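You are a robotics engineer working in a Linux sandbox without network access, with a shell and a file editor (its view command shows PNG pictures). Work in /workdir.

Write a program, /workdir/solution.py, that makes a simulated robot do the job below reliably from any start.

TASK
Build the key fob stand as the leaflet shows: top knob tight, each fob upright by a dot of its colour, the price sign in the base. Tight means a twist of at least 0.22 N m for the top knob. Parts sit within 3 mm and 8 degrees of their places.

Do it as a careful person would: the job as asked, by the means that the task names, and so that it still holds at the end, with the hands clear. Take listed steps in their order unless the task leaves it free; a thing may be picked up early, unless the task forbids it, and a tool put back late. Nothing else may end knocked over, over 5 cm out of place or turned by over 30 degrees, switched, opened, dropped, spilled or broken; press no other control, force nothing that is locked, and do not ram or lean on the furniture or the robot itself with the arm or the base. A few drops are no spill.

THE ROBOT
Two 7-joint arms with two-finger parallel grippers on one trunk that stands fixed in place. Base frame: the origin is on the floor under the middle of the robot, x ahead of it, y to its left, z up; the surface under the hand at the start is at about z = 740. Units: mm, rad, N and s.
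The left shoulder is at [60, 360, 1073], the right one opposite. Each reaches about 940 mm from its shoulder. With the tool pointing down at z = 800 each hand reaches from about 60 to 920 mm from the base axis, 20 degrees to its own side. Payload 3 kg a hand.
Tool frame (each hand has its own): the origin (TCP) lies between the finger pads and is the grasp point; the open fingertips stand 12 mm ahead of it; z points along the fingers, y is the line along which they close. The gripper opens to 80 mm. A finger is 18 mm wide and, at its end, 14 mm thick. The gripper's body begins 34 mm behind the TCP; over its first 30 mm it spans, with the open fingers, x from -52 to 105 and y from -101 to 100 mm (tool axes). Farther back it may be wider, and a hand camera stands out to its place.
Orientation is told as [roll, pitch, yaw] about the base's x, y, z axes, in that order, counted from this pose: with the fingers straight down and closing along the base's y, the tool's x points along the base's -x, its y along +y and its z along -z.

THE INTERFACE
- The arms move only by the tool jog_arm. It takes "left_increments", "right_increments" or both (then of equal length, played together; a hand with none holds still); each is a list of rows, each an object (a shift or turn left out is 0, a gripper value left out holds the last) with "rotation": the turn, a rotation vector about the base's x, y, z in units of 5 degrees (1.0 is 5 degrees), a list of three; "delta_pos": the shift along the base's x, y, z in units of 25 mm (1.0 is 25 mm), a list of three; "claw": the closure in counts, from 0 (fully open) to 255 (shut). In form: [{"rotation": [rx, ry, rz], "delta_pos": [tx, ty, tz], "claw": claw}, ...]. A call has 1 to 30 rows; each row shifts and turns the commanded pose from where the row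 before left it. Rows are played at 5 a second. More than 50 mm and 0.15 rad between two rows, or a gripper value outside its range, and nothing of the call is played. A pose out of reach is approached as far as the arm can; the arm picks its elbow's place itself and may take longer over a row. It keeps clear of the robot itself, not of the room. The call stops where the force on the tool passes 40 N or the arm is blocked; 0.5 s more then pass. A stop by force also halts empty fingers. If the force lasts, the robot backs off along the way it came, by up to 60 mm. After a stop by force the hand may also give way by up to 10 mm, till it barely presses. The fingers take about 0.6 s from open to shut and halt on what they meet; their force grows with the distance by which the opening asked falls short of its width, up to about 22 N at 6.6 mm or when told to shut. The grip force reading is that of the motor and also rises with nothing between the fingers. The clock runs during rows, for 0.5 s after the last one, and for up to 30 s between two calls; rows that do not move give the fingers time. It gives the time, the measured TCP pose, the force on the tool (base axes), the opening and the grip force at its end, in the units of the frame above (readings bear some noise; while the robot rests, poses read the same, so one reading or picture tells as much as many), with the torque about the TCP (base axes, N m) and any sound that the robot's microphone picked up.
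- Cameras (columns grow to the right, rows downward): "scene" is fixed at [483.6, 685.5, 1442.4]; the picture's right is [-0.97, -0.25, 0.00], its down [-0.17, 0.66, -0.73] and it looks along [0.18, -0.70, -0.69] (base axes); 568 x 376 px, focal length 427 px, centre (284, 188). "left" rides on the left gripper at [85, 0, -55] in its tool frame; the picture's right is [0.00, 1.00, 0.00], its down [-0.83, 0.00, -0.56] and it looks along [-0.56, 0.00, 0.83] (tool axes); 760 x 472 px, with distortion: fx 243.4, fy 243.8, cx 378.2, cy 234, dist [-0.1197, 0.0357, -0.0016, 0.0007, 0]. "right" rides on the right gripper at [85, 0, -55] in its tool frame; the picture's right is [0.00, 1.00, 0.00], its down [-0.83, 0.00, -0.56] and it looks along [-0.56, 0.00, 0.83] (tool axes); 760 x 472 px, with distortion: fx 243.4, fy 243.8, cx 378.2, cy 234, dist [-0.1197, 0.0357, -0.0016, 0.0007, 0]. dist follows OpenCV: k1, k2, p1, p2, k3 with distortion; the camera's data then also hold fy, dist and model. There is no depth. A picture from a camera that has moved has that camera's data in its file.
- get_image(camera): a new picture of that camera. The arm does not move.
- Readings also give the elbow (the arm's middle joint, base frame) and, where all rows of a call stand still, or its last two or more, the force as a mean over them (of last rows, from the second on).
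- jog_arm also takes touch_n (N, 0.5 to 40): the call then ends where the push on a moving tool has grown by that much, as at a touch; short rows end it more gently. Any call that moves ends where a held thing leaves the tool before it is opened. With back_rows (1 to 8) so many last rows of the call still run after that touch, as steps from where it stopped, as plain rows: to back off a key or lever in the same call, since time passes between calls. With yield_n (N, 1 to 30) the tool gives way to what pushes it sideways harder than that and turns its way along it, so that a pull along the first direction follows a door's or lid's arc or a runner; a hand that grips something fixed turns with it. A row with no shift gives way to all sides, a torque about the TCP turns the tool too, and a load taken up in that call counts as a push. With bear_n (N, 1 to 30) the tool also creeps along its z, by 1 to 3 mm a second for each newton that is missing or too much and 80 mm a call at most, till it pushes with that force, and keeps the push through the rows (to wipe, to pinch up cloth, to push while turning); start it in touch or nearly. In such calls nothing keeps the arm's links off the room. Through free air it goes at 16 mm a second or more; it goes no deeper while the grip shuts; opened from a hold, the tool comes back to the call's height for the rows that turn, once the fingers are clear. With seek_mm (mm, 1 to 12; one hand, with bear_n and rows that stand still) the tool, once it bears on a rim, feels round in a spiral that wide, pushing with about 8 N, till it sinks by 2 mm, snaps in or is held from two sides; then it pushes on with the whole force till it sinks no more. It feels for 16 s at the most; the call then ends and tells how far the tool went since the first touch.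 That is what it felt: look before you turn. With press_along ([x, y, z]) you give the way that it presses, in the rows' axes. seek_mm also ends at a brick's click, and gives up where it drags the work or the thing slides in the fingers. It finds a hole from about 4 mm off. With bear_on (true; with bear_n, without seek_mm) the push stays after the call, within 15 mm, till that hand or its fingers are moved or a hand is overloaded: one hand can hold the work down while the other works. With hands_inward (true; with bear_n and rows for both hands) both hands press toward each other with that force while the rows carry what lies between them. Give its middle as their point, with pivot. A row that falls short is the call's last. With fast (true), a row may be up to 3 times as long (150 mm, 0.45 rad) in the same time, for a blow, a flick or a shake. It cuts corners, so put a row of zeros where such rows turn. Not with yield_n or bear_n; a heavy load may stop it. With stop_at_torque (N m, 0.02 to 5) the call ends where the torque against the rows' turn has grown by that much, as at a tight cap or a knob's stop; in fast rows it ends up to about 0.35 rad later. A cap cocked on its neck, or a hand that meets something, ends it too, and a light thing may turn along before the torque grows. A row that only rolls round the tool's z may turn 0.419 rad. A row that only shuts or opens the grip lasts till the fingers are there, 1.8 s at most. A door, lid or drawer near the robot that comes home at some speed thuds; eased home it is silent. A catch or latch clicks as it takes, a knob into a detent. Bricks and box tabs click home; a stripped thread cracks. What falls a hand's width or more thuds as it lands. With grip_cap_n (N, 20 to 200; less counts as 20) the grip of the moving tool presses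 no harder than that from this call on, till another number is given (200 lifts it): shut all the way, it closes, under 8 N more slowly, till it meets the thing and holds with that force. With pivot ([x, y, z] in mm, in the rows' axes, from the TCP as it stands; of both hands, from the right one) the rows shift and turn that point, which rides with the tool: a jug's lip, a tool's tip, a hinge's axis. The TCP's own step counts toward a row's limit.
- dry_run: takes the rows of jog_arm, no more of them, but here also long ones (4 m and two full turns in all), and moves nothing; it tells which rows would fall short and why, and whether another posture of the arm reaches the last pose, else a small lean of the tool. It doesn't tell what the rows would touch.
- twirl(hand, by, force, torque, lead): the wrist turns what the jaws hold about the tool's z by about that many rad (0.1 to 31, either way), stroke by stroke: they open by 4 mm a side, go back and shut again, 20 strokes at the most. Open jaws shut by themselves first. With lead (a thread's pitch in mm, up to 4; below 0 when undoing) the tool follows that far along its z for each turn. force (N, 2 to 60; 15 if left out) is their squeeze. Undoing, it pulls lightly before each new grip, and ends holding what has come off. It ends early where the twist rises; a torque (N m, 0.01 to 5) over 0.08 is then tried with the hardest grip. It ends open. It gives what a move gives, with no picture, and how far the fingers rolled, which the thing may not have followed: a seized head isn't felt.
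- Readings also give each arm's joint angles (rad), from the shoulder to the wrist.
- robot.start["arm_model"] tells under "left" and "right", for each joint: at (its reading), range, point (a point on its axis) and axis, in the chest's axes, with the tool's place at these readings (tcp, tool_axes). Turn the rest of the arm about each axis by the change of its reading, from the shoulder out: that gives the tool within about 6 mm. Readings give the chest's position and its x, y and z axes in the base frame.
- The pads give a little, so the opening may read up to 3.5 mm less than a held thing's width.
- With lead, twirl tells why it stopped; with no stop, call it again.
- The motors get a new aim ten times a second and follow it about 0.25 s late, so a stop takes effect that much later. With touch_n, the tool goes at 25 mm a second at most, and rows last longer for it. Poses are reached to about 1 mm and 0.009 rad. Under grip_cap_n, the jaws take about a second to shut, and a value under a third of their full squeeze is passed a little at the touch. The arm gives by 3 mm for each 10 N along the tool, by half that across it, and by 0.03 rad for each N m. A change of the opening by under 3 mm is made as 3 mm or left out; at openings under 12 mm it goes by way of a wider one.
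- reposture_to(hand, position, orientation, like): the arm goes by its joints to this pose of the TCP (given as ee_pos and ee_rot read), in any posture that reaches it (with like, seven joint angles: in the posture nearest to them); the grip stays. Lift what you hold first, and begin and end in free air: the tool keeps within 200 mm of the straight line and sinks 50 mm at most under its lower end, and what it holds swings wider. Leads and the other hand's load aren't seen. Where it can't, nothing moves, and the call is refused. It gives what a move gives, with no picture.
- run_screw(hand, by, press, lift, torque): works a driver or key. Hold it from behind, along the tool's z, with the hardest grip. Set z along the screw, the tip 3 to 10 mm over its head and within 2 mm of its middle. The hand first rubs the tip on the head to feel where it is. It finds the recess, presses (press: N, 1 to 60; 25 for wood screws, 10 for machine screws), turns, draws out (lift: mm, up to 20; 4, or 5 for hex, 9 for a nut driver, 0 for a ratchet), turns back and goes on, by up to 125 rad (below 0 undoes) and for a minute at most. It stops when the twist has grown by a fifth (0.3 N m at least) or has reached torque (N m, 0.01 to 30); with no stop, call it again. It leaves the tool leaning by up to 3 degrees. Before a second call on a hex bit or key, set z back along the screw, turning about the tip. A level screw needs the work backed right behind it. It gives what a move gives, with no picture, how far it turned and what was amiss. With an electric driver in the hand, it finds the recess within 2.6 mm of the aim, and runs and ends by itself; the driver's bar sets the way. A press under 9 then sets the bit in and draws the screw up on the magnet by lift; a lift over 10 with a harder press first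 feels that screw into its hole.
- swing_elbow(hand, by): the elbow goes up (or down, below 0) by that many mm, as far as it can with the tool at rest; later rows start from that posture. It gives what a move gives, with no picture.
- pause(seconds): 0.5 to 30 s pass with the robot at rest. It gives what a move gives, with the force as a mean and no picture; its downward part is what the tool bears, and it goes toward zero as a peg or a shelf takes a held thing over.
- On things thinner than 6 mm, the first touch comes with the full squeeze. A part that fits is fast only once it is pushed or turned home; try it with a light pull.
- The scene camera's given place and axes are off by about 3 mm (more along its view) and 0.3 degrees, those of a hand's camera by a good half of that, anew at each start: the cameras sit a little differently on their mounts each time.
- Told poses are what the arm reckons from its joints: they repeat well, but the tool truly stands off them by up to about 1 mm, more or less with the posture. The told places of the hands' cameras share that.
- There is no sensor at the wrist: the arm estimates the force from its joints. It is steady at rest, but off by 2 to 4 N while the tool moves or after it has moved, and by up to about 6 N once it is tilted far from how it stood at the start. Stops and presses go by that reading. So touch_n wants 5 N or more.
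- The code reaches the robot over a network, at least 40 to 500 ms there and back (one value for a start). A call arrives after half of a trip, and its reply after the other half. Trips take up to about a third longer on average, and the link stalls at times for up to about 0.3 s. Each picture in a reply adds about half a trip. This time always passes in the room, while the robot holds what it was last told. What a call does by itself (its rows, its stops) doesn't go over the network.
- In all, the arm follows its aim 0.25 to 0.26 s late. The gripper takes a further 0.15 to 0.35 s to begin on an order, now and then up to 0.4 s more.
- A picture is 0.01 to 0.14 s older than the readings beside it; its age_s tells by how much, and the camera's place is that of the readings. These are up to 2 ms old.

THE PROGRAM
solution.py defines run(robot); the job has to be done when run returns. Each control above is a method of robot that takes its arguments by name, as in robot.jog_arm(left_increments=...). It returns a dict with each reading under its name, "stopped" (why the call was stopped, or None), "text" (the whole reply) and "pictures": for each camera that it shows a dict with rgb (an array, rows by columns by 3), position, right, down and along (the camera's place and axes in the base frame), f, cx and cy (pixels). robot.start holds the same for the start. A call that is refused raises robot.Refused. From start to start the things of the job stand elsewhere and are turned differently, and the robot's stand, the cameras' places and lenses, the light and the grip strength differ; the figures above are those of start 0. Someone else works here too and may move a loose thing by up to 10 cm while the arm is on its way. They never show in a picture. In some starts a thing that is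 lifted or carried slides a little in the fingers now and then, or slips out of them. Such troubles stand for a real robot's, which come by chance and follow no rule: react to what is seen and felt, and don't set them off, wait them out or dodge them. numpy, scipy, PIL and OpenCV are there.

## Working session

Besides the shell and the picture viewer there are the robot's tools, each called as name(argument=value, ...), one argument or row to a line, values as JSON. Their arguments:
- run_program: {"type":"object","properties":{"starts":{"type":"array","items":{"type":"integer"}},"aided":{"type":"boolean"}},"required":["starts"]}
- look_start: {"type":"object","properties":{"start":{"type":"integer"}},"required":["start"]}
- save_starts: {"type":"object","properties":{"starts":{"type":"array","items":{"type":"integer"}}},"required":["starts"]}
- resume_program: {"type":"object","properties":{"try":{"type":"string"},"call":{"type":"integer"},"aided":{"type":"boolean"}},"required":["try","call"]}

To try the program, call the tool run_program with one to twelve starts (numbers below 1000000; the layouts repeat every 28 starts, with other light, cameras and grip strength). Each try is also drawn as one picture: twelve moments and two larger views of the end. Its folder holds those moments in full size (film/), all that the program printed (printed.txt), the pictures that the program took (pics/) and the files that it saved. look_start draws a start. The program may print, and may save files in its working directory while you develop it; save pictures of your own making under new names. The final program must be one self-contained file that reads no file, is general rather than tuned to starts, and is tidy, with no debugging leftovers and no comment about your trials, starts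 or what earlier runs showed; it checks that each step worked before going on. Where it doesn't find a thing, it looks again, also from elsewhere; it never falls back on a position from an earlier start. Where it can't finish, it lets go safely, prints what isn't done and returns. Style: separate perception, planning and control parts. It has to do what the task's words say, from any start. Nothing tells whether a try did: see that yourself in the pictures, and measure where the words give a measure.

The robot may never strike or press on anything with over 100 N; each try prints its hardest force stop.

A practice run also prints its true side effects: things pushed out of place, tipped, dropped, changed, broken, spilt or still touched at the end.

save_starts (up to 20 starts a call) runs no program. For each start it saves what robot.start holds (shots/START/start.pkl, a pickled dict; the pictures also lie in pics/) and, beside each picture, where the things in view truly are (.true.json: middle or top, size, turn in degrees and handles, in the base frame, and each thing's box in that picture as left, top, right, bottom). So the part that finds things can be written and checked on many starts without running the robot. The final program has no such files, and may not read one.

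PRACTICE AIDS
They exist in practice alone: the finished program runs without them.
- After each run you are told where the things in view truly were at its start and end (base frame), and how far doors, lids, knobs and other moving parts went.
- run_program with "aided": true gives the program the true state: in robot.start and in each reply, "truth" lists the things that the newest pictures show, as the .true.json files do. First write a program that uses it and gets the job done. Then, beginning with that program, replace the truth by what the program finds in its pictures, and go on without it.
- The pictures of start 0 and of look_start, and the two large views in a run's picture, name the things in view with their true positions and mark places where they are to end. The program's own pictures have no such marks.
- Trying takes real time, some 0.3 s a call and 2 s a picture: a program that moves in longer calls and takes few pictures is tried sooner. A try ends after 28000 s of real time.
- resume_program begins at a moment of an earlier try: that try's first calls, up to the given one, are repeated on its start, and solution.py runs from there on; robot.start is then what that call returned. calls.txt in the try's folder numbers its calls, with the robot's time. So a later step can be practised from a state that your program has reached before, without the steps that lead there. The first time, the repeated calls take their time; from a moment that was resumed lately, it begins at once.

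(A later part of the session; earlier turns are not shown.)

```bash
cd /workdir && head -c 29500 src/c_planning.py
```

```text
# =============================================================================
# Planning
# =============================================================================

TOOL_DOWN = np.diag([-1.0, 1.0, -1.0, 1.0])
FINGER_ROOM = 14.0      # the fingers open this much wider than what they take
UPRIGHT_REACH = 780.0   # from the shoulder, of an upright tool at the height of the knob
LOOSE_HEIGHT = 66.0     # an empty hand stays this high, as loose parts may have been moved
LIMB_RADIUS = 57.0      # room for the forearm around its middle
TIP_CLEARANCE = 0.5     # of the fingertips over what a thin part lies on
STAND_MOVE_COST, RELAY_COST, DEAD_END_COST = 30.0, 25.0, 150.0
STAND_LIFT = 12.0
STAND_SWEEP = 165.0     # free radius that the base needs to turn about its post


def tool_pose(position, yaw=0.0, pitch=0.0):
    """With a positive pitch the hand leans so that its camera is on top."""
    return shift(*position) @ turn("z", yaw) @ turn("y", pitch) @ TOOL_DOWN


def lean_of(poses):
    """The shortest rotation from straight down to the way that the tool points."""
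    pointing = poses[..., :3, 2]
    angle = np.arccos(np.clip(-pointing[..., 2:], -1, 1))
    return Rotation.from_rotvec(unit(np.cross(-UP, pointing)) * angle)


def at_least(pose, height):
    return raised(pose, max(height - pose[2, 3], 0))


def excess(value, start, scale):
    return (np.maximum(value - start, 0) / scale) ** 2


def ticks(first, second, spacing, below, above):
    """Evenly spaced values that take in the two given, and go on below and above them."""
    low, high = sorted((first, second))
    return np.r_[low - np.arange(below, 0, -spacing), np.linspace(low, high, int((high - low) / spacing) + 2),
                 high + np.arange(spacing, above + 1, spacing)]


def cheapest_way(costs, travel_costs, start, end):
    """The cheapest way from cell to cell of a grid; steps along its first two axes cost extra."""
    costs, travel_costs = np.float32(costs), np.float32(travel_costs)
    to_go, news = np.full_like(costs, np.inf), 0.0
    to_go[end] = 0
    while news < to_go[start]:
        in_place = ndimage.minimum_filter(to_go, (1, 1, 3, 3))
        better = costs + np.minimum(in_place, ndimage.minimum_filter(in_place, (3, 3, 1, 1)) + travel_costs)
        news, to_go = better[better < to_go].min(initial=np.inf), np.minimum(to_go, better)
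    steps = np.array(sorted(itertools.product((-1, 0, 1), repeat=4), key=np.count_nonzero))
    way = [start]
    while way[-1] != end:
        around = np.clip(way[-1] + steps, 0, np.array(costs.shape) - 1)
        way.append(tuple(around[np.argmin(to_go[tuple(around.T)] + travel_costs[way[-1]] * steps[:, :2].any(1))]))
    return np.array(way)


def thinned(spots, costs, count):
    """The cheapest spots that lie well apart."""
    chosen = []
    for spot in spots[np.argsort(costs)]:
        if len(chosen) < count and all(length(spot - other) > 45 for other in chosen):
            chosen.append(spot)
    return chosen


class Reach:
    """The posture that an arm takes for a tool pose with its elbow up, and ways between poses."""
    UPPER_ARM, FOREARM, FOREARM_KINK, WRIST_OFFSET, TOOL_LENGTH = 326.6, 392.8, np.radians(12.1), 88.0, 207.0

    def __init__(self, shoulder):
        self.shoulder = shoulder
        self.easy_yaw = -45.0 * np.sign(shoulder[1])

    def posture(self, poses):
        """The strain of each pose (infinite where it is out of reach) and points along the forearm."""
        pointing = poses[:, :3, 2]
        flange = poses[:, :3, 3] - self.TOOL_LENGTH * pointing
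        offset = ahead = lean_of(poses).apply(unit((flange - self.shoulder) * (1, 1, 0)))
        for _ in range(6):
            wrist = flange - self.WRIST_OFFSET * offset
            span = wrist - self.shoulder
            stretch = length(span)
            corner = (self.FOREARM ** 2 + stretch ** 2 - self.UPPER_ARM ** 2) / (2 * self.FOREARM * stretch)
            slope = np.arcsin(span[:, 2] / stretch) - np.arccos(np.clip(corner, -1, 1)) - self.FOREARM_KINK
            forearm = np.cos(slope)[:, None] * unit(span * (1, 1, 0)) + np.outer(np.sin(slope), UP)
            aside = forearm - (forearm * pointing).sum(1, keepdims=True) * pointing
            forward = (unit(aside) * ahead).sum(1)
            offset = unit(offset + unit(np.where(forward > -0.3, 1, -1)[:, None] * aside + 0.15 * ahead))
        camera_side = -poses[:, :3, 0]
        yaw = np.arctan2((np.cross(camera_side, offset) * pointing).sum(1), (camera_side * offset).sum(1))
        roll = np.abs(wrap(np.degrees(yaw) - self.easy_yaw))
        spare = self.UPPER_ARM + self.FOREARM - stretch
        strain = (excess(-spare, -45, 25) + excess(roll, 90, 60)
                  + np.minimum(excess(-length(aside), -0.5, 0.2) + excess(-forward, -0.4, 0.4), 4))
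        strain[(spare < 4) | (roll > 155) | (pointing[:, 2] > -0.4)] = np.inf
        inward = np.cross(pointing, offset) * np.sign(self.shoulder[1])     # the forearm bulges to this side
        limb = ([flange] + [wrist - back * forearm for back in range(0, 300, 40)]
                + [wrist - back * forearm + bulge * inward for back, bulge in ((0, 70), (60, 62), (120, 45))])
        return strain, np.stack(limb, 1)

    def coordinates(self, pose):
        """Position, lean and yaw; the yaw is counted so that the wrist's limit lies at its ends."""
        lean = lean_of(pose)
        easy = bearing(pose[:3, 3] - self.shoulder) + self.easy_yaw
        return np.r_[pose[:3, 3], lean.as_rotvec(degrees=True), easy + wrap(bearing(lean.inv().apply(-pose[:3, 0])) - easy)]

    @staticmethod
    def pose(coordinates):
        return motion(coordinates[:6]) @ tool_pose((0, 0, 0), coordinates[6])

    @staticmethod
    def swing(change):
        return length(change[3:6]) + abs(change[6])

    def between(self, start, end, stride, swing=7.5, eased=False):
        """Poses from one pose to another, at most `stride` mm and `swing` degrees apart."""
        first, change = self.coordinates(start), self.coordinates(end) - self.coordinates(start)
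        count = max(length(change[:3]) / stride, self.swing(change) / swing)
        if count < 1e-3:
            return []
        speeds = np.ones(int(np.ceil(count)))
        if eased and count > 0.3:
            speeds = np.r_[0.2, 0.6, speeds[1:], 0.6, 0.2]
        steps = first + np.outer(np.cumsum(speeds) / speeds.sum(), change)
        return [self.pose(step) for step in steps]


class Terrain:
    """A height map of all that stands on the table."""

    def __init__(self, bodies, clutter):
        self.known, self.clutter, self._maps = [], list(clutter), {}
        for body in bodies:
            for points in (apply(body.pose, solid.surface(8)) for solid in body.solids if not solid.is_mark):
                self.known.append((outline(points), points[:, 2].max()))

    def heights(self, margin, cluttered):
        if (margin, cluttered) not in self._maps:
            heights = np.full(np.diff(WORK_AREA)[::2].astype(int), TABLE_Z, np.float32)
            for corners, top in sorted(self.known + self.clutter * cluttered, key=lambda patch: patch[1]):
                cells = [np.int32(np.round(8 * (corners - WORK_AREA[::2])[:, ::-1]))]
                cv2.fillPoly(heights, cells, float(top), shift=3)
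                if margin:
                    cv2.polylines(heights, cells, True, float(top), int(2 * margin), shift=3)
            self._maps[margin, cluttered] = heights
        return self._maps[margin, cluttered]

    def depth(self, points, margin, cluttered=True):
        """How deep each set of points sticks in things that are grown sideways by the margin."""
        heights = self.heights(margin, cluttered)
        rows, columns = (np.clip((points[..., axis] + (0.5 - WORK_AREA[2 * axis])).astype(int), 0, size - 1)
                         for axis, size in enumerate(heights.shape))
        return (heights[rows, columns] - points[..., 2]).max(-1)


@lru_cache
def hand_points(opening, spacing):
    return make_hand(opening).surface(spacing)


@dataclass(eq=False)
class Seat:
    """A place for a part on its host, or on the table."""
    host: Body
    local: np.ndarray
    entry: float = 0.0      # this far above its seat the part begins to engage
    slides: bool = False    # on the post it may slide the rest of the way by itself
    steady: bool = True     # the part stays there as it is put
    cost: float = 0.0

    def pose(self, above=0.0):
        """On a host it is upright, and in line with the point of entry."""
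        if not self.host:
            return raised(self.local, above)
        return raised(levelled(self.host.pose @ self.local @ shift(z=self.entry)), above - self.entry)

    def holds(self, part):
        offset = part.pose[:3, 3] - self.pose()[:3, 3]
        return not part.tipped and length(offset[:2]) < 3 and -KNOB_THREAD - 3 < offset[2] < 3


@dataclass(eq=False)
class Hold:
    """A way for the fingers to hold a part."""
    pose: np.ndarray        # of the tool, in the part's frame
    width: float
    cost: float = 0.0
    final: bool = True      # it serves for setting the part in its seat
    shallow: bool = False   # the fingertips go down to what the part lies on
    room: float = FINGER_ROOM

    @property
    def opening(self):
        return min(self.width + self.room, 80)


@dataclass
class Transfer:
    """One way for one arm to take a part to a seat."""
    cost: float
    side: str
    part: Body
    hold: Hold
    seat: Seat
    twin: np.ndarray        # the part's turn on its seat
    drop: float = 0.0       # how far above the seat it has to be let go

    def pick_pose(self):
        return self.part.pose @ self.hold.pose

    def place_pose(self):
        return self.seat.pose(self.drop) @ self.twin @ self.hold.pose

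    def ready_pose(self):
        """Where the tool holds the part just above its seat."""
        return raised(self.place_pose(), self.seat.entry - self.drop + (STUD_TOP - POST_TOP + 10 if self.seat.slides else 15))


def twins(part):
    """The turns after which a part looks the same."""
    spins = [turn("z", angle) for angle in np.arange(0, 360, part.symmetry or 15)]
    return np.array(spins + [spin @ shift(z=part.height) @ turn("y", 180) for spin in spins] * part.reversible)


def holds_for(part):
    """The holds for a part, leaving out their twins. One that has tipped over needs more of them."""
    width, point = part.grip_width, part.grip_height * UP
    pitches = (-24, -22, -27, -18, -45) if part.flat else (0, 15, 30, 38, 45, -15, -30)
    yaws = (0,) if part.flat else np.arange(0, part.symmetry or 15, 15)
    holds = [Hold(tool_pose(point, yaw, pitch), width, abs(pitch) / 150) for yaw in yaws for pitch in pitches]
    if not part.tipped or len(yaws) > 1:
        return holds
    half_thickness, side_top = part.solids[0].half[0], part.solids[0].frame[2, 3] + part.solids[0].half[2]

    def standoff(pitch):
        tip = 12 * abs(np.sin(np.radians(pitch))) + 9 * abs(np.cos(np.radians(pitch)))
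        return np.sign(pitch) * max(tip + (TIP_CLEARANCE if part.flat else 4) - half_thickness, 0)

    for pitch, room in itertools.product((-40, *range(-135, -29, 15), *range(30, 136, 15)), (FINGER_ROOM, 6)):
        for height in (side_top - (2 if part.flat else 8), side_top / 2):
            final = -45 <= pitch < 0 and height != side_top / 2
            holds.append(Hold(tool_pose((standoff(pitch), 0, height), 0, pitch), width, 1 + 3 * (room < FINGER_ROOM),
                              final, part.flat, room))
    if part.flat:
        holds += [Hold(tool_pose(point, 0, pitch), width, 0.5, pitch == -35) for pitch in (-35, *range(-90, 91, 30))]
        holds += [Hold(tool_pose(side_top * 0.7 * UP, 90, pitch) @ shift(z=-10), 2 * half_thickness, 6, False)
                  for pitch in range(0, 360, 30)]
    lengthwise = shift(z=part.height / 2) @ turn("x", 90)
    pitches = (*range(-135, -44, 15), *range(45, 136, 15))
    return holds + [Hold(lengthwise @ tool_pose((standoff(pitch), 0, 0), 0, pitch), part.height, 5, False, part.flat)
                    for pitch in pitches if part.flat or abs(pitch) == 90]


def resting_attitudes(part):
    """Attitudes in which to set a part down, and whether it stays so. From a steep one it falls flat."""
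    headings = np.arange(0, part.symmetry or 1, 15)
    attitudes = [] if part.flat else [(turn("z", heading), True) for heading in headings]
    if part.flat or part.tipped and not part.symmetry:
        for heading, roll in itertools.product(range(0, 360, 20), (0, 68, -68) if part.flat else (0,)):
            attitude = turn("z", heading) @ turn("y", 90) @ turn("z", roll) @ shift(z=-part.height / 2)
            lowest = apply(attitude @ inverse(part.pose), part.surface(4))[:, 2].min()
            attitudes.append((raised(attitude, -lowest), roll == 0))
    return attitudes


def stack_seat(bench, part):
    foot = BASE_THICKNESS + sum(below.height for below in bench.stack[:bench.stack.index(part)])
    if part is bench.knob:
        return Seat(bench.base, shift(z=foot + KNOB_THREAD), STUD_TOP - foot - KNOB_THREAD)
    return Seat(bench.base, shift(z=foot), POST_TOP - foot, slides=True)


def all_seats(bench):
    """The seats for each kind of part."""
    seats = {part.name: [stack_seat(bench, part)] for part in bench.stack}
    for colour, (tier, distance, _, first) in FOB_PLACES.items():
        slot = shift(distance, 0, DISC_THICKNESS - SLOT_DEPTH)
        seats[f"{colour} fob"] = [Seat(bench.named(tier), turn("z", angle) @ slot, SLOT_DEPTH) for angle in range(first, 360, 90)]
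    return seats | {"sign": [Seat(bench.base, SIGN_SLOT, SLOT_DEPTH)]}


class Planner:
    """Chooses arms, grips, ways and places from what is known of the bench."""

    def __init__(self, bench, shoulders):
        self.bench = bench
        self.reach = {side: Reach(shoulder) for side, shoulder in shoulders.items()}
        self.failures = []

    def terrain(self, without=None):
        return Terrain(self.bench.besides(without), self.bench.clutter)

    def avoid(self, side, pose):
        self.failures.append((side, pose, self.bench.base.pose))

    def wariness(self, side, poses):
        """The cost of poses like those that have failed while the stand stood where it is now."""
        def alike(first, second):
            return ((length(first[..., :3, 3] - second[:3, 3]) < 15)
                    & ((first[..., :3, :3] * second[:3, :3]).sum((-1, -2)) > 1 + 2 * np.cos(np.radians(10))))

        return sum(8.0 * alike(poses, pose) for one, pose, stand in self.failures
                   if one == side and alike(stand, self.bench.base.pose))

    def rate(self, poses, opening, terrain, rise=40.0):
        """For each arm, the cost of working at each pose and above it; infinite where it cannot."""
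        costs = {side: np.full(poses.shape[:-2], np.inf) for side in self.reach}
        usable = (poses[..., 2, 2] < -0.4) & (np.abs(poses[..., 2, 1]) < 0.4)
        if not usable.any():
            return costs
        poses = poses[usable]
        hand = placed(poses, hand_points(opening, 8))
        crowding = sum(np.clip((terrain.depth(hand, margin) + 4) / 12, 0, 1) * weight
                       for margin, weight in ((4, 4.0), (12, 1.5), (25, 0.7)))
        crowding[terrain.depth(hand, 0, False) >= 0] = np.inf
        close = np.isfinite(crowding) & (terrain.depth(hand, 4, False) > np.maximum(TABLE_Z + 0.1 - hand[..., 2].min(1), -4))
        overlap = terrain.depth(placed(poses[close], hand_points(opening, 2.5)), 0, False)
        crowding[close] += np.where(overlap < 0, excess(overlap, -3, 2), np.inf)
        for side, reach in self.reach.items():
            strain, limb = reach.posture(poses)
            nearest = terrain.depth(limb, LIMB_RADIUS, False)
            squeeze = (np.where(nearest > -LIMB_RADIUS, np.inf, excess(nearest, -85, 15))
                       + 2.0 * (terrain.depth(limb, 80) > -65) + 1.0 * (terrain.depth(limb, 115) > -65))
            strain = np.maximum(strain, reach.posture(raised(poses, rise))[0])
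            costs[side][usable] = crowding + squeeze + strain + self.wariness(side, poses)
        return costs

    def rate_seats(self, part, hold, seats, terrain):
        """For each arm, seat and twin, the cost of letting go there; and how far the part then has to slide."""
        poses = np.array([seat.pose() for seat in seats])[:, None] @ twins(part) @ hold.pose
        drops = np.zeros(poses.shape[:2])
        for index, seat in enumerate(seats):
            if seat.slides:
                drops[index] = np.maximum(terrain.depth(placed(poses[index], hand_points(hold.opening, 6)), 4, False) + 6, 0)
        poses[..., 2, 3] += drops
        engaged = drops <= np.array([[max(seat.entry - 15, 0)] for seat in seats])
        falls = np.where(engaged, excess(drops, 40, 75) * part.delicacy, np.inf)
        return {side: costs + falls for side, costs in self.rate(poses, hold.opening, terrain, 60).items()}, drops

    def transfers(self, part, seats):
        """The ways to take the part to one of the seats, the best first."""
        terrain, turns, found = self.terrain(part), twins(part), []
        for hold in holds_for(part):
            grips = turns @ hold.pose
            picks = self.rate(part.pose @ grips, hold.opening, terrain) if hold.final or not seats[0].host else {}
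            if not np.isfinite(list(picks.values())).any():
                continue
            places, drops = self.rate_seats(part, hold, seats, terrain)
            for side, (index, seat) in itertools.product(picks, enumerate(seats)):
                swings = bearing((seat.pose() @ grips)[:, :3, 1]) - bearing((part.pose @ grips)[:, None, :3, 1])
                costs = picks[side][:, None] + places[side][index] + hold.cost + seat.cost + np.abs(wrap(swings)) / 400
                pick, place = divmod(np.argmin(costs), len(turns))
                if np.isfinite(costs[pick, place]):
                    found.append(Transfer(costs[pick, place], side, part, replace(hold, pose=grips[pick]), seat,
                                          turns[place] @ inverse(turns[pick]), drops[index, place]))
        return sorted(found, key=lambda transfer: transfer.cost)

    def prospects(self, part, poses, seats):
        """The cost of taking the part from each pose to a seat; one out of reach can be brought into reach."""
        terrain, least = self.terrain(part), np.full(len(poses), np.inf)
        for hold in (hold for hold in holds_for(part) if hold.final):
            places, _ = self.rate_seats(part, hold, seats, terrain)
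            for side, picks in self.rate(np.array(poses)[:, None] @ twins(part) @ hold.pose, hold.opening, terrain).items():
                least = np.minimum(least, picks.min(1) + hold.cost + min(places[side].min(), STAND_MOVE_COST))
        return least

    def pick_cost(self, part):
        """The cost of taking the part up in any way at all."""
        terrain = self.terrain(part)
        rated = [self.rate(part.pose @ twins(part) @ hold.pose, hold.opening, terrain) for hold in holds_for(part)]
        return min(costs[side].min() for costs in rated for side in costs)

    def outlook(self, part, seats):
        """Like the prospect from where the part is, but finite as long as it can be taken up."""
        prospect = self.prospects(part, [part.pose], seats)[0]
        return prospect if np.isfinite(prospect) else 3 * STAND_MOVE_COST + self.pick_cost(part)

    def relays(self, part, seats):
        """Ways to set the part down on the table so that it is easier to take on from there, the best first."""
        if part.flat and not part.tipped:
            return []
        stops = self.table_seats(part)
        now, *prospects = self.prospects(part, [part.pose] + [stop.pose() for stop in stops], seats)
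        for stop, prospect in zip(stops, prospects):
            stop.cost = prospect if stop.steady else DEAD_END_COST / 2
        stops = sorted((stop for stop in stops if stop.cost < now - 3), key=lambda stop: stop.cost)
        return stops and (self.transfers(part, stops[:12]) or self.transfers(part, stops[::3]))

    def way_back(self, transfer):
        """The transfer that puts the part back where it is now, unless it has tipped over."""
        part, host = transfer.part, self.bench.host_of(transfer.part)
        seat = Seat(host, inverse(host.pose) @ part.pose, self.lift(part) - 6) if host else Seat(None, part.pose)
        return None if part.tipped else replace(transfer, seat=seat, twin=np.eye(4), drop=0.0)

    def way_down(self, side, part, hold):
        """The transfer that sets a held part down, as it is, on the nearest free spot."""
        foot = np.r_[part.middle[:2], part.surface(4)[:, 2].min()]
        spot = min([seat.local[:3, 3] for seat in self.table_seats(part)], key=lambda spot: length(spot - foot),
                   default=np.r_[foot[:2], TABLE_Z])
        return Transfer(0.0, side, part, hold, Seat(None, shift(*(spot - foot)) @ part.pose), np.eye(4))

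    def lift(self, part):
        """How far a part has to rise straight up to come free."""
        host = self.bench.host_of(part)
        return 6.0 + (max(Terrain([host], []).depth(part.pose[None, :3, 3], 3), 0) if host else 0.0)

    def route(self, side, start, end, opening):
        """Corners of a way for the empty hand: up, across at the least safe height, and down."""
        reach, terrain = self.reach[side], self.terrain()
        way = np.array([start] + reach.between(start, end, 15, 6))
        swept = placed(way, hand_points(round(opening), 12))
        lift = np.max([terrain.depth(swept, 14) + 12, TABLE_Z + LOOSE_HEIGHT - swept[..., 2].min(1),
                       terrain.depth(reach.posture(way)[1], 80, False) + 65], 0)
        return [at_least(pose, (way[:, 2, 3] + lift).max()) for pose in (start, end)] + [end]

    def carry_route(self, transfer, start):
        """Poses, a row apart, that keep the part low and over bare table, where a fall does least harm."""
        part, reach, terrain = transfer.part, self.reach[transfer.side], self.terrain(transfer.part)
        first, last = reach.coordinates(start), reach.coordinates(transfer.ready_pose())
        xs, ys = (ticks(first[axis], last[axis], 20, 160, 160) for axis in (0, 1))
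        zs = ticks(first[2], last[2], 15, 0, 210)
        attitudes = np.linspace(first[3:], last[3:], int(reach.swing(last - first) / 8) + 2)
        spots = np.stack(np.meshgrid(xs, ys, zs[0], indexing="ij"), -1).reshape(-1, 3)
        hand = hand_points(round(transfer.hold.width), 12)
        load = apply(inverse(part.pose @ transfer.hold.pose), part.surface(12))
        costs = []
        for attitude in (reach.pose(np.r_[0, 0, 0, angles]) for angles in attitudes):
            poses = np.array([attitude] * len(spots))
            poses[:, :3, 3] = spots
            strain, limb = reach.posture(poses)
            swept = placed(poses, np.vstack([hand - 4 * attitude[2, :3], load]))
            tight = np.maximum(terrain.depth(swept, 6, False) + 2, terrain.depth(limb, LIMB_RADIUS, False) + LIMB_RADIUS)
            easy = np.maximum(terrain.depth(swept, 25), terrain.depth(limb, 80, False) + 60)
            easy += np.clip(5 + easy / 5, 4, 12)
            costs.append(np.minimum(strain / 30, 300)[:, None]
                         + 300 * (zs - zs[0] < tight[:, None]) + 15 * (zs - zs[0] < easy[:, None]))
        falls = np.maximum(zs - first[2] + apply(start, load)[:, 2].min() - TABLE_Z, 0)
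        costs = (np.array(costs) * (1 + falls / 300)).transpose(1, 2, 0).reshape(len(xs), len(ys), len(zs), -1)
        harm = self.harm(spots, terrain, part.solids[0].half[0]).reshape(len(xs), len(ys))
        risk = np.dstack([(0.5 + fall / 60) * (0.1 + ndimage.gaussian_filter(harm, 1.3 + fall / 80, mode="nearest"))
                          for fall in falls])[..., None].repeat(len(attitudes), 3)
        cells = [(*(np.abs(values - value).argmin() for values, value in zip((xs, ys, zs), end)), index)
                 for end, index in ((first, 0), (last, len(attitudes) - 1))]
        # A part that falls while it travels sideways is likelier to tip over; a flat one tips anyway.
        x, y, z, attitude = cheapest_way(costs + risk * (0.7 if part.flat else 0.15),
                                         risk * (0.3 if part.flat else 0.85), *cells).T
        way = np.vstack([np.c_[xs[x], ys[y], zs[z], attitudes[attitude]], last])
        return [reach.pose(step) for step in ndimage.convolve1d(way, (0.25, 0.5, 0.25), 0, mode="nearest")]

    def harm(self, spots, terrain, radius):
        """How bad it is if a thing of that radius falls on each spot."""
        heights = terrain.depth(spots[:, None] * (1, 1, 0), round(radius) + 8) - TABLE_Z
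        beyond = -np.array([cv2.pointPolygonTest(self.bench.table, tuple(spot[:2]), True) for spot in spots])
        return 0.25 * (heights > 0) + 1.0 * (heights > BASE_THICKNESS + 3) + np.clip((beyond - 10) / 15, 0, 4)

    def hover(self, pose, opening):
        """The lowest pose straight above this one at which the hand is clear of everything."""
        overlap = self.terrain().depth(placed(pose[None], hand_points(opening, 6)), 12, False)[0]
        return raised(pose, np.clip(overlap + 8, 25, 70))

    def viewpoint(self, side, target, aside=0.0, back=110.0, above=120.0):
        """A pose from which that hand's camera looks down on the target at a slant."""
        reach = self.reach[side]
        yaw = bearing(target - reach.shoulder) + aside
        pose = tool_pose(target + apply(turn("z", yaw), np.array([-back, 0, above])), yaw)
        inward = unit((reach.shoulder - pose[:3, 3]) * (1, 1, 0))
        pose = shift(*inward * max((reach.shoulder - pose[:3, 3]) @ inward - 760, 0)) @ pose
        return raised(pose, max(self.terrain().depth(placed(pose[None], hand_points(80, 12)), 25)[0] + 25, 0))

    def rack_side(self):
        return min(self.reach, key=lambda side: length(self.reach[side].shoulder - self.bench.rack.middle))

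    def knob_in_reach(self):
        return any(length((self.bench.base.middle - reach.shoulder)[:2]) < UPRIGHT_REACH for reach in self.reach.values())

    def knob_grip(self, turn_by=0.0, spot=None):
        """The arm and the upright pose for turning the knob clockwise by that much, here and at the spot."""
        point = apply(self.bench.knob.pose, self.bench.knob.grip_height * UP)
        spots = np.array([point[:2], point[:2] if spot is None else spot])
        side = min(self.reach, key=lambda one: (one != self.rack_side())
                   + max(length(spots - self.reach[one].shoulder[:2]).max(), UPRIGHT_REACH - 20))
        reach = self.reach[side]
        return side, tool_pose(point, bearing(point - reach.shoulder) + reach.easy_yaw + turn_by / 2)

    def post_grips(self, goal):
        """Arms and grips for carrying the base to the goal by its post, the best first."""
        base = self.bench.base
        grips = np.array([tool_pose(base.grip_height * UP, yaw, pitch)
                          for yaw in range(0, 360, 90) for pitch in range(-45, 50, 15)])
        terrain = Terrain([body for body in self.bench.bodies if body is not base], self.bench.clutter)
        here, there = (self.rate(pose @ grips, 28, terrain) for pose in (base.pose, goal))
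        rated = [(cost, side, grip) for side in here for cost, grip in zip(here[side] + there[side], grips)]
        return [(side, grip) for cost, side, grip in sorted(rated, key=lambda one: one[0]) if np.isfinite(cost)]

    def free_spots(self, spots, terrain, room, inset):
        """Which spots have this free radius and lie this far within the table."""
        inside = np.array([cv2.pointPolygonTest(self.bench.table, tuple(spot), True) for spot in spots])
        return (inside > inset) & (terrain.depth(np.c_[spots, np.full(len(spots), TABLE_Z)][:, None], room) <= 0)

    def table_seats(self, part):
        """Free places for the part on the table; roomy ones that both arms reach are best."""
        terrain, radius = self.terrain(part), round(max(part.solids[0].half[0], part.height / 2))
        spots = np.mgrid[slice(*WORK_AREA[:2], 10), slice(*WORK_AREA[2:], 10)].reshape(2, -1).T
        spots = spots[self.free_spots(spots, terrain, radius + 15, radius)]
        costs = np.max([length(spots - reach.shoulder[:2]) for reach in self.reach.values()], 0)
        for room in (75, 110):
            costs -= 60 * self.free_spots(spots, terrain, room, 40)
        return [Seat(None, shift(*spot, TABLE_Z) @ attitude, steady=steady)
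                for spot in thinned(spots, costs, 8) for attitude, steady in resting_attitudes(part)]

    def stand_spots(self, room):
        """Spots for the post that have this free radius and a free way to them, the handiest first."""
        base, terrain = self.bench.base, self.terrain(self.bench.base)
        here = base.pose[:2, 3]
        spots = here + np.mgrid[-250:251:10, -300:301:10].reshape(2, -1).T
        inset = min(110, cv2.pointPolygonTest(self.bench.table, tuple(here), True) - 1)
        spots = spots[self.free_spots(spots, terrain, room, inset)]
        ways = np.array([shift(*(spot - here)) for spot in spots]).reshape(-1, 4, 4)
        points = np.vstack([body.surface(12) for body in base.family() if body.pose[2, 3] < TABLE_Z + 50])
        free = terrain.depth(placed(ways, points), 10) < 4
        for share in np.linspace(0.1, 0.9, 9):
            free &= terrain.depth(placed(np.eye(4) + share * (
```

```bash
cd /workdir && tail -c +29501 src/c_planning.py; cat src/d_control.py
```

```text
ways - np.eye(4)), points), 3) < 4
        spots = spots[free]
        distances = {side: length(spots - reach.shoulder[:2]) for side, reach in self.reach.items()}
        costs = (2 * excess(np.minimum(*distances.values()), UPRIGHT_REACH - 28, 25) + length(spots - here) / 150
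                 + excess(distances[self.rack_side()], 700, 120))
        return thinned(spots, costs, 24)

    def assembly_cost(self, parts):
        """What it would take to put these parts on the post where it stands now."""
        starts, total = [part.pose for part in parts], 0.0
        for part in parts:
            seat = stack_seat(self.bench, part)
            costs = [transfer.cost for transfer in self.transfers(part, [seat])]
            total += min(costs or [RELAY_COST + self.pick_cost(part), DEAD_END_COST])
            part.move_to(seat.pose())
        for part, start in zip(parts, starts):
            part.move_to(start)
        return total + (not self.knob_in_reach()) * (10 if len(parts) > 2 else 2 * DEAD_END_COST)

    def better_spot(self, parts):
        """A spot to which the base should go before these parts are put on its post, or None."""
        base, start = self.bench.base, self.bench.base.pose
        easy = any(transfer.cost < 5 for transfer in self.transfers(parts[0], [stack_seat(self.bench, parts[0])]))
        if len(parts) < 2 or easy and (len(parts) > 2 or self.knob_in_reach()):
            return None
        best, least = None, self.assembly_cost(parts) - 2
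        for count, spot in enumerate(self.stand_spots(0)):
            if count >= 8 and least < DEAD_END_COST - 2:
                break
            base.move_to(shift(*(spot - start[:2, 3])) @ start)
            cost = self.assembly_cost(parts)
            if cost < least and self.post_grips(start):
                best, least = spot, cost
        base.move_to(start)
        return best

    def stand_goal(self, part, groups):
        """A pose for the stand at which this part, and most of those after it, can go to their seats; or None."""
        base, start = self.bench.base, self.bench.base.pose
        heading, spots = bearing(start[:3, 0]), self.stand_spots(STAND_SWEEP)
        goals = [(spot, self.stand_turn(spot, groups)) for spot in spots[:1] if not part.tipped]
        goals += [(spot, angle) for spot in spots[:3] for angle in range(0, 286, 40)]
        goals += [(spot, 0) for spot in self.stand_spots(0)]
        best, least = None, self.outlook(part, groups[0]) - 1
        for spot, angle in goals:
            base.move_to(shift(*spot, TABLE_Z) @ turn("z", heading - angle))
            cost = self.outlook(part, groups[0])
            if cost < least:
                best, least = base.pose, cost
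                if cost < STAND_MOVE_COST and not part.tipped:
                    break
        base.move_to(start)
        return best

    def stand_turn(self, spot, groups):
        """The clockwise turn at that spot that brings most of the next seats within easy reach."""
        base = self.bench.base
        side = self.rack_side()
        start, grip, best = base.pose, tool_pose(self.bench.fobs[0].grip_height * UP, 180, -24), []
        for angle in range(0, 286, 15):
            base.move_to(shift(*spot, TABLE_Z) @ turn("z", bearing(start[:3, 0]) - angle))
            terrain, gain = self.terrain(), -angle / 720
            for seats in groups:
                places = [seat.pose()[:3, 3] for seat in seats]
                poses = np.array([shift(*place) @ turn("z", bearing(place - base.middle)) @ grip for place in places])
                strain, limb = self.reach[side].posture(poses)
                easy = (strain < 4.5) & (terrain.depth(limb, LIMB_RADIUS, False) < -LIMB_RADIUS - 2)
                easy &= np.isfinite(self.reach[side].posture(shift(*12 * unit(base.middle - self.reach[side].shoulder))
                                                             @ poses)[0])
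                gain += (1 - strain[easy] / 20).sum()
                if not easy.all():
                    break
            best.append((gain, angle))
        base.move_to(start)
        return max(best)[1]


# =============================================================================
# Control
# =============================================================================

ROWS_PER_CALL = 30
STRIDE = 45.0   # mm a row
TOUCH = 6.0     # N
REST_JOINTS = [-0.5, -0.6, 0.0, 2.6, 0.0, 1.1, -0.5]    # rad


class Setback(Exception):
    """A step has not worked out. `lost` is a thing whose place is no longer known."""

    def __init__(self, reason, lost=None):
        super().__init__(reason)
        self.lost = lost


class Blocked(Setback):
    """The hand has not got to where it was to go."""


class Arm:
    """One arm with its gripper and camera. What it holds moves along with it."""

    def __init__(self, robot, side):
        self.robot, self.side = robot, side
        self.load, self.grip, self.load_width = None, None, 0.0
        self.read(robot.start)
        self.aim = self.pose
        self.camera = Camera(robot.start["pictures"][side], self.pose)
        self.shoulder = (np.array(robot.start["arm_model"][side]["point"][0]) @ robot.start["chest axes"]
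                         + robot.start["chest position"])
        self.rest_pose = tool_pose((390, 540 * np.sign(self.shoulder[1]), TABLE_Z + 340))

    def read(self, reply, aim=None):
        """Takes in the reply to a call whose rows lead to `aim`; gives the reason for a stop, if there is one."""
        attitude = Rotation.from_euler("xyz", reply[f"{self.side}_ee_rot"]).as_rotvec(degrees=True)
        self.pose = motion(np.r_[reply[f"{self.side}_ee_pos"], attitude]) @ TOOL_DOWN
        self.opening, self.twist = reply[f"{self.side}_width"], reply[f"{self.side}_wrist_torque"][2]
        self.swivel = abs(np.degrees(reply[f"{self.side}_joint angles"][2]))
        stopped = reply["stopped"] or ""
        if aim is None or stopped and "row's line" not in stopped:
            aim = self.pose
        elif stopped:
            along = unit(aim[:3, 3] - self.aim[:3, 3])
            aim = shift(*along * (along @ (self.pose[:3, 3] - aim[:3, 3]))) @ aim
        # Rows count from the commanded pose, which is not told. The measured pose scatters around it.
        offset, spin = step_between(np.eye(4), inverse(aim) @ self.pose)
        self.aim = aim @ motion(np.r_[offset, spin] * (0.3 if self.is_at(aim, 1.5, 0.7) else 1))
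        if self.load:
            self.load.move_to(self.pose @ inverse(self.grip))
            if self.opening < self.load_width - 4:
                lost, self.load = self.load, None
                raise Setback(f"the {lost.name} has slipped from the fingers", lost)
        return stopped

    def is_at(self, pose, distance=4.0, angle=2.5):
        offset, spin = step_between(self.pose, pose)
        return length(offset) < distance and length(spin) < angle

    def call(self, control, **arguments):
        try:
            return getattr(self.robot, control)(**arguments)
        except self.robot.Refused as refusal:
            raise Setback(f"the robot refuses {control} ({refusal})") from refusal

    def picture(self):
        return self.call("get_image", camera=self.side)["pictures"][self.side], self.opening

    def look(self):
        return self.camera.view(*self.picture())

    def rows(self, poses, **extra):
        steps = [step_between(*pair) for pair in zip([self.aim, *poses], poses)]
        return {f"{self.side}_increments": [{"delta_pos": (offset / 25).tolist(), "rotation": (spin / 5).tolist(), **extra}
                                            for offset, spin in steps]}

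    def play(self, poses, **options):
        """Sends a row for each pose; gives the reason for a stop, if there is one."""
        while poses:
            poses = self.path(poses[:1], 49, swing=8.4)[:-1] + poses
            batch, poses = poses[:ROWS_PER_CALL], poses[ROWS_PER_CALL:]
            stopped = self.read(self.call("jog_arm", **self.rows(batch), **options), batch[-1])
            if stopped or not self.is_at(batch[-1], 30, 10):
                return stopped or "out of reach"
        return ""

    def drive_fingers(self, opening):
        self.read(self.call("jog_arm", **self.rows([self.aim], claw=round(255 * (1 - opening / 80)))), self.aim)

    def unwind(self):
        """Brings the elbow, which creeps aside in the course of work, upright again at the rest pose."""
        self.read(self.call("reposture_to", hand=self.side, position=self.rest_pose[:3, 3].tolist(),
                            orientation=[0, 0, 0], like=REST_JOINTS))

    def path(self, corners, stride, **options):
        return [pose for pair in zip([self.aim, *corners], corners)
                for pose in Reach(self.shoulder).between(*pair, stride, **options)]

    def can_follow(self, corners):
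        poses = self.path(corners, 50, swing=12)
        poses = poses[::-(len(poses) // ROWS_PER_CALL + 1)][::-1]
        return not poses or "fall short" not in self.call("dry_run", **self.rows(poses))["text"]

    def follow(self, poses):
        """Goes through free air, a row for each pose."""
        stopped = self.play(poses)
        if poses and not stopped and not self.is_at(poses[-1], 1.5, 0.7):
            stopped = self.play(self.path(poses[-1:], 10, eased=True))
        if stopped or poses and not self.is_at(poses[-1]):
            raise Blocked(f"the {self.side} arm has not got to its aim ({stopped or 'out of reach'})")

    def move(self, corners, stride=STRIDE, swing=7.5):
        self.follow(self.path(corners, stride, swing=swing, eased=True))

    def feel(self, pose, stride, touch=TOUCH):
        """Goes toward the pose until something is in the way; gives the height that is left."""
        for _ in range(4):
            before = self.pose[2, 3]
            stopped = self.play(self.path([pose], stride), touch_n=touch)
            left = self.pose[2, 3] - pose[2, 3]
            if not stopped or left < 1.5 or before - self.pose[2, 3] < 3:
                break
            # The force reading drifts on the way, so a touch counts once it comes twice at one place.
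            self.play([raised(self.aim, 2)])
        return left

    def open(self, opening):
        """Lets go of the load, if there is one."""
        self.load = None
        if abs(self.opening - opening) > 2:
            self.drive_fingers(opening)

    def grasp(self, body, hold):
        """Shuts the fingers on a body; they centre it, so only offsets along their faces remain."""
        offset, spin = step_between(np.eye(4), inverse(body.pose @ hold.pose) @ self.pose)
        self.drive_fingers(0)
        if not (-3.5 < self.opening - hold.width < 1.5 if hold.final else self.opening > hold.width / 2):
            self.open(hold.opening)
            raise Blocked(f"the fingers have missed the {body.name}", body)
        self.carry(body, hold.pose @ motion(np.r_[offset, spin] * (1, 0, 1, 0, 1, 0)))

    def carry(self, body, grip):
        self.load, self.grip, self.load_width = body, grip, self.opening
        body.move_to(self.pose @ inverse(grip))

    def run_down(self, body):
        """Turns the body between the fingers along a 1 mm thread; tells whether it has met its seat."""
        stopped = self.read(self.call("twirl", hand=self.side, by=31, force=30, torque=0.2, lead=1.0))
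        if "nothing" in stopped:
            raise Setback(f"the {body.name} is not between the fingers", body)
        return bool(stopped)

    def wring(self, pose, torque):
        """Turns clockwise while pressing down, which keeps the work from turning; tells whether the torque is met."""
        idle, opening = [self.twist], self.opening
        self.move([pose])
        idle.append(self.twist)
        self.drive_fingers(0)
        self.play([self.aim] * 8, bear_n=15)
        rest, twists, met = np.median(idle + [self.twist]), [0.0] * 4, False
        while not met and len(twists) < 20:
            if self.play([self.aim @ turn("z", angle) for angle in (2, 4, 4, 4)], bear_n=15):
                break
            twists.append(self.twist - rest)
            # Weak fingers slide round before the full torque is reached, so a lasting smaller one counts too.
            met = np.mean(twists[-2:]) >= torque or np.mean(twists[-5:]) >= 0.7 * torque
        self.aim = self.pose
        self.open(opening)
        return met
```

```bash
cd /workdir && cat src/e_job.py
```

```text
# =============================================================================
# The job
# =============================================================================

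PATIENCE = 14           # steps in a row that may seat nothing
KNOB_TORQUE = 0.45      # N m
SURVEY_SPOTS = {"left": ((540, 170), (700, 130), (740, 400), (540, 470)),
                "right": ((540, -130), (700, -70), (740, -330), (540, -430))}
# Where to feel for a hole that was missed, in mm along the part's own axes.
PECKS = ((0, 0), (0.8, 0), (-0.8, 0), (0, 0.9), (0, -0.9), (1.6, 0), (-1.6, 0), (0.8, 0.9), (-0.8, 0.9),
         (0.8, -0.9), (-0.8, -0.9), (2.4, 0), (-2.4, 0))


class Job:
    def __init__(self, robot):
        self.arms = {side: Arm(robot, side) for side in ("left", "right")}
        self.bench = Bench()
        self.planner = Planner(self.bench, {side: arm.shoulder for side, arm in self.arms.items()})
        self.seats = all_seats(self.bench)
        self.seated = {}        # the parts that are in place, each with its seat
        self.lost = []          # things that have to be looked for
        self.way_back = None    # how to put back what a hand holds
        self.knob_tight = False

    @property
    def to_place(self):
        return [part for part in self.bench.parts if part not in self.seated]

    def free_seats(self, name):
        return [seat for seat in self.seats[name] if seat not in self.seated.values()]

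    # ---- the steps of the leaflet ----

    def build(self):
        self.survey()
        most, idle = 0, 0
        while self.to_place:
            try:
                self.recover()
                self.next_step()
            except Setback as setback:
                print(f"Trying again, as {setback}.")
                self.note_lost(setback.lost)
            most, idle = (len(self.seated), 0) if len(self.seated) > most else (most, idle + 1)
            if idle > PATIENCE:
                raise Setback("the work does not get on")

    def next_step(self):
        if self.bench.knob in self.seated and not self.knob_tight:
            return self.tighten_knob()
        for name in dict.fromkeys(part.name for part in self.to_place):
            parts = sorted((part for part in self.to_place if part.name == name), key=lambda part: not part.tipped)
            on_post = parts[0] in self.bench.stack
            actions = [self.bring, self.move_base_for if on_post else self.move_stand_for]
            if on_post and not parts[0].tipped:
                actions.reverse()
            if any(action(part) for action, part in itertools.product(actions, parts)):
                return
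            if on_post:
                break
        if self.to_place:
            raise Setback(f"no arm can take the {self.to_place[0].name} to its place", self.to_place[0])

    def bring(self, part):
        """Takes a part to its seat or to a better place on the table, if an arm can."""
        seats = self.free_seats(part.name)
        transfer = self.choose(self.planner.transfers(part, seats)) or self.choose(self.planner.relays(part, seats))
        if transfer:
            arm, pick, place = self.arms[transfer.side], transfer.pick_pose(), transfer.place_pose()
            try:
                self.carry_out(arm, transfer)
            except Blocked:
                self.planner.avoid(arm.side, place if arm.load else pick)
                raise
        return bool(transfer)

    def tighten_knob(self):
        base, knob = self.bench.base, self.bench.knob
        side, pose = self.planner.knob_grip()
        arm = self.arms[side]
        self.reach_for(arm, base, Hold(inverse(levelled(base.pose)) @ pose, knob.grip_width))
        tight = any(arm.run_down(knob) and arm.wring(shift(*arm.pose[:3, 3] - pose[:3, 3]) @ pose, KNOB_TORQUE)
                    for _ in range(7))
        self.withdraw(arm)
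        knob.move_to(self.seated[knob].pose(-KNOB_THREAD))
        if not tight:
            raise Setback("the knob does not come tight")
        self.confirm(arm, knob)
        self.knob_tight = True

    # ---- looking ----

    def survey(self):
        for height in (325, 290, 360):
            views = []
            for side, arm in self.arms.items():
                self.overhead(arm, tool_pose((*arm.pose[:2, 3], TABLE_Z + height)))
                self.overhead(arm, arm.rest_pose)
            for side, arm in self.arms.items():
                shots = []
                for spot in SURVEY_SPOTS[side]:
                    self.overhead(arm, tool_pose((*spot, TABLE_Z + height)))
                    shots.append(arm.picture())
                self.overhead(arm, arm.rest_pose)
                arm.camera.calibrate(shots)
                views += [arm.camera.view(*shot) for shot in shots]
            missing = self.bench.survey(views)
            if not missing:
                return
        raise Setback("these are not to be seen: " + ", ".join(thing.name for thing in missing))

    def views_of(self, point, above):
        """Pictures of a point from one side after the other."""
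        sides = sorted(self.arms, key=lambda side: length(self.arms[side].shoulder - point))
        for side, aside in itertools.product(sides, (0, 60, -60, 120, -120)):
            arm = self.arms[side]
            if self.try_travel(arm, self.planner.viewpoint(side, point, aside, 30, above)):
                arm.open(80)
                yield arm.look()

    def find(self, body):
        """Looks for a body around the place where it last was, and then from close by."""
        views, around = [], np.r_[body.middle[:2], TABLE_Z]
        for view in self.views_of(around, 170):
            views.append(view)
            if len(views) >= 2 and self.bench.search(body, views, around, 200 + 40 * len(views)):
                closer = list(itertools.islice(self.views_of(body.middle, 90), 3)) if body.tipped else []
                if not closer or self.bench.search(body, closer, body.middle, 60):
                    return
        raise Setback(f"the {body.name} is not to be seen")

    def measure(self, arm, body):
        """Measures a body from where the hand is."""
        view, whole = arm.look(), self.bench.whole_of(body)
        if not self.bench.refine(whole, [view]):
            raise Setback(f"the {whole.name} is not where it was", whole)
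        # What sits on another thing may be hidden by its neighbours; it is known well enough from that thing.
        if body is not whole and not self.bench.refine(body, [view]) and body.tipped:
            raise Setback(f"the {body.name} is not where it was", body)
        return view

    def confirm(self, arm, part):
        """Makes sure that a part sits where it was put."""
        if part in self.bench.stack:
            self.travel(arm, self.planner.viewpoint(arm.side, part.middle))
        views = itertools.chain([arm.look()], itertools.islice(self.views_of(part.middle, 120), 2))
        if not any(self.bench.sits(part, view) for view in views):
            raise Setback(f"the {part.name} does not sit in its place", part)

    # ---- after a setback ----

    def note_lost(self, body):
        for one in (self.bench.whole_of(body), body) if body else ():
            if one not in self.lost:
                self.lost.append(one)

    def recover(self):
        self.free_hands()
        while self.lost:
            body = self.lost[0]
            self.find(body)
            self.lost.remove(body)
            self.seated.pop(body, None)
            for seat in self.free_seats(body.name) if body in self.bench.parts else ():
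                if seat.holds(body):
                    self.seated[body] = seat
                    self.bench.set_host(body, seat.host)
        self.knob_tight &= self.bench.knob in self.seated

    def free_hands(self):
        """Puts what a hand holds back where it came from or, failing that, on a free spot."""
        for arm in self.arms.values():
            if arm.load in self.bench.parts:
                transfer, self.way_back = self.way_back, None
                if not transfer:
                    self.note_lost(arm.load)
                    transfer = self.planner.way_down(arm.side, arm.load, Hold(arm.grip, arm.load_width))
                arm.follow(self.planner.carry_route(transfer, arm.aim))
                self.insert(arm, transfer)
        self.lower_loads()

    def lower_loads(self):
        """Sets what a hand holds straight down on whatever is under it."""
        for arm in self.arms.values():
            if arm.load:
                self.note_lost(arm.load)
                arm.feel(raised(arm.aim, TABLE_Z - 4 - arm.load.surface(8)[:, 2].min()), 4, 14)
                arm.open(min(arm.opening + FINGER_ROOM, 80))
                self.withdraw(arm)

    # ---- moving about ----

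    def overhead(self, arm, pose):
        if not arm.is_at(pose):
            arm.move([pose])

    def route(self, arm, pose):
        return self.planner.route(arm.side, arm.aim, pose, arm.opening)

    def make_way_for(self, arm):
        """Sends the other arm to rest, and this one too if its elbow has crept far aside."""
        for other in sorted(self.arms.values(), key=lambda other: other is arm):
            if other is not arm or other.swivel > 55:
                if not other.is_at(other.rest_pose):
                    other.move(self.route(other, other.rest_pose))
                if other.swivel > 22:
                    other.unwind()

    def travel(self, arm, pose):
        self.make_way_for(arm)
        arm.move(self.route(arm, pose))

    def try_travel(self, arm, pose):
        self.make_way_for(arm)
        possible = arm.can_follow(self.route(arm, pose))
        if possible:
            self.travel(arm, pose)
        return possible

    def withdraw(self, arm):
        arm.move([self.planner.hover(arm.aim, round(arm.opening))], 15)

    # ---- handling the parts ----

    def choose(self, transfers):
        """The first of these transfers that the robot says it can follow."""
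        for transfer in transfers[:12]:
            arm, pick = self.arms[transfer.side], transfer.pick_pose()
            self.make_way_for(arm)
            way = self.planner.carry_route(transfer, raised(pick, self.planner.lift(transfer.part)))
            if arm.can_follow(self.route(arm, pick)) and arm.can_follow(self.route(arm, pick) + way + [transfer.place_pose()]):
                return transfer
        return None

    def carry_out(self, arm, transfer):
        part, seat = transfer.part, transfer.seat
        hides_view = "tier" in part.name
        if hides_view and seat.host:
            self.travel(arm, transfer.ready_pose())
            self.measure(arm, seat.host)
        self.reach_for(arm, part, transfer.hold)
        lifted = raised(arm.aim, self.planner.lift(part))
        way = self.planner.carry_route(transfer, lifted)
        self.way_back = self.planner.way_back(transfer)
        arm.grasp(part, transfer.hold)
        self.bench.set_host(part, None)
        arm.move([lifted], 6)
        arm.follow(way)
        if seat.host:
            grip = self.bench.grip_seen(part, arm.look() if hides_view else self.measure(arm, seat.host), arm.grip)
            if grip is None:
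                self.way_back = None
                raise Setback(f"the {part.name} has shifted in the fingers")
            arm.carry(part, grip)
        self.insert(arm, transfer)
        if seat.host:
            self.confirm(arm, part)
            self.seated[part] = seat
        elif not seat.steady:
            self.note_lost(part)

    def reach_for(self, arm, body, hold):
        """Brings the open fingers around a body, after a look at it from just above."""
        self.travel(arm, self.planner.hover(body.pose @ hold.pose, hold.opening))
        arm.open(hold.opening)
        for gone in self.bench.missing(self.measure(arm, body)):
            raise Setback(f"the {gone.name} has been moved", gone)
        pose = (body.pose if body.tipped else levelled(body.pose)) @ hold.pose
        arm.move([raised(pose, arm.aim[2, 3] - pose[2, 3])])
        if hold.shallow:
            left = arm.feel(raised(pose, -3), 1.5) - 3
            body.move_to(raised(body.pose, left + TIP_CLEARANCE))
            arm.move([raised(arm.aim, TIP_CLEARANCE)])
        else:
            left = arm.feel(pose, 5, 9)
        if left > 3:
            self.withdraw(arm)
            raise Blocked(f"something is in the way of the fingers at the {body.name}", body)

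    def insert(self, arm, transfer):
        """Lowers the load into its seat, feeling about for the hole if need be, and lets go."""
        part, seat = transfer.part, transfer.seat
        rim = 0.0
        for peck in PECKS:
            seated = seat.pose() @ transfer.twin @ shift(*peck) @ arm.grip
            arm.move([raised(seated, arm.aim[2, 3] - seated[2, 3])])
            left = arm.feel(raised(seated, seat.entry - 12 if seat.slides else -3), 1.5 if transfer.hold.shallow else 3)
            if left < max(7, min(rim - 3, 11)) or not seat.entry:
                break
            rim = rim or left
            arm.play([raised(arm.aim, 4)])
        else:
            arm.move([transfer.ready_pose()], 6)
            raise Blocked(f"the {part.name} does not go into its place", part)
        if seat.slides:
            arm.feel(raised(seated, transfer.drop), 5, 9)
        arm.open(transfer.hold.opening)
        part.move_to(righted(part, seat.pose() @ transfer.twin))
        self.bench.set_host(part, seat.host)
        self.withdraw(arm)

    # ---- handling the stand ----

    def move_base_for(self, part):
        """Moves the base by its post, if that makes the rest of the stack easier."""
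        base, stack = self.bench.base, self.bench.stack
        spot = self.planner.better_spot(stack[stack.index(part):])
        if spot is None:
            return False
        goal = shift(*(spot - base.pose[:2, 3])) @ base.pose
        for side, grip in self.planner.post_grips(goal)[:12]:
            arm = self.arms[side]
            self.make_way_for(arm)
            if arm.can_follow(self.route(arm, base.pose @ grip) + [goal @ grip]):
                self.shift_stand(arm, Hold(grip, base.grip_width), goal)
                return True
        return False

    def move_stand_for(self, part):
        """Moves and turns the stand by its knob, if that brings the part or its seat within reach."""
        base = self.bench.base
        names = dict.fromkeys(other.name for other in [part, *self.to_place])
        goal = self.planner.stand_goal(part, [self.free_seats(name) for name in names])
        if goal is not None:
            side, pose = self.planner.knob_grip(wrap(bearing(base.pose[:3, 0]) - bearing(goal[:3, 0]) - 170) + 170, goal[:2, 3])
            self.shift_stand(self.arms[side], Hold(inverse(levelled(base.pose)) @ pose, self.bench.knob.grip_width), goal)
        return goal is not None

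    def shift_stand(self, arm, hold, goal):
        """Lifts the stand a little and sets it down at the goal."""
        base = self.bench.base
        self.reach_for(arm, base, hold)
        height = arm.pose[2, 3]
        arm.grasp(base, hold)
        end = goal @ arm.grip
        end = raised(end, height - end[2, 3])
        arm.move([raised(arm.aim, STAND_LIFT + 3), raised(end, STAND_LIFT + 3)], 10, 5)
        arm.feel(raised(end, -3), 3, 14)
        arm.open(hold.opening)
        base.move_to(goal)
        self.withdraw(arm)
        self.travel(arm, self.planner.viewpoint(arm.side, base.middle))
        self.measure(arm, base)

    def finish(self):
        """Lets go of everything and takes the hands clear."""
        for step in (self.free_hands, self.lower_loads, lambda: self.make_way_for(None)):
            try:
                step()
            except Setback as setback:
                print(f"On the way out, {setback}.")


def run(robot):
    job = Job(robot)
    try:
        job.build()
    except Setback as setback:
        print(f"Stopped, as {setback}.")
    job.finish()
    undone = [f"{part.name} not in place" for part in job.to_place] + ["knob not tight"] * (not job.knob_tight)
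    print("Not done: " + ", ".join(undone) + "." if undone else "The key fob stand is built.")
```

```bash
cd /workdir && cat dev/hunt.py; cat dev/ed.py; cat tmp/mockA.txt; cat dev/build.sh
```

```text
exec(open('/workdir/dev/w.py').read())
import re
# re-run the logged searches for parts
for d in sorted(sum([glob.glob('/workdir/runs/'+a) for a in sys.argv[1:]],[])):
    seen=set()
    for l in open(d+'/log.txt'):
        m=re.search(r'search (.*) pic (\d+) (\d+) (\w+) \[([^]]*)\] z (\[[^]]*\])',l)
        if not m or m[1] in('base','rack','holder'): continue
        P=np.array(m[5].split(),float); key=(m[1],m[3],*(P[:2]/15).round())
        if key in seen: continue
        seen.add(key); r=Run(d.split('/')[-1]); k,n=int(m[2]),int(m[3]); B=r.bench(k); b=min([B.bodies[i] for i in r.d['states'][k-1]['todo'] if B.bodies[i].name==m[1]] or [B.named(m[1])],key=lambda x:length(x.middle-P)-500*(B.host_of(x) is None))
        S=[]; h=B.hunt; B.hunt=lambda *a:S.extend(h(*a)) or S; t=time.time()
        ok=B.search(b,[r.view(i) for i in range(k-n+1,k+1)],b.middle,280); far=max([s for s,p in S if length(apply(p,UP*b.height/2)-b.middle)>8 or abs(p[:3,2]@b.pose[:3,2])<.9]+[0])
        print(d[-11:],m[1],n,m[4],P,m[6],'->',ok,(b.middle-P).round(1),b.pose[:3,2],'%.2f/%.2f %.0fs'%(max([s for s,_ in S]+[0]),far,time.time()-t),flush=True)
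import glob
def sub(old,new,count=1):
    hits=[f for f in sorted(glob.glob('/workdir/src/*.py')) if old in open(f).read()]
    assert len(hits)==1,(len(hits),old[:80])
    s=open(hits[0]).read(); assert count is None or s.count(old)==count,(s.count(old),old[:80])
    open(hits[0],'w').write(s.replace(old,new))
def between(a,b,new):
    """replace from a up to (not including) b"""
    hits=[f for f in sorted(glob.glob('/workdir/src/*.py')) if a in open(f).read()]
    assert len(hits)==1,(len(hits),a)
    s=open(hits[0]).read(); assert s.count(a)==1,a; i=s.index(a); j=s.index(b,i+len(a)) if b else len(s)
    open(hits[0],'w').write(s[:i]+new+s[j:])
10 186s slips 0 relays 1 stand 4 hits [] []
#!/bin/sh
cd /workdir
if [ "$1" = final ]; then cat src/*.py > solution.py; else cat src/*.py dev/trace.py "$@" > solution.py; fi
python3 -c "import ast;ast.parse(open('solution.py').read())" && wc -l solution.py
```

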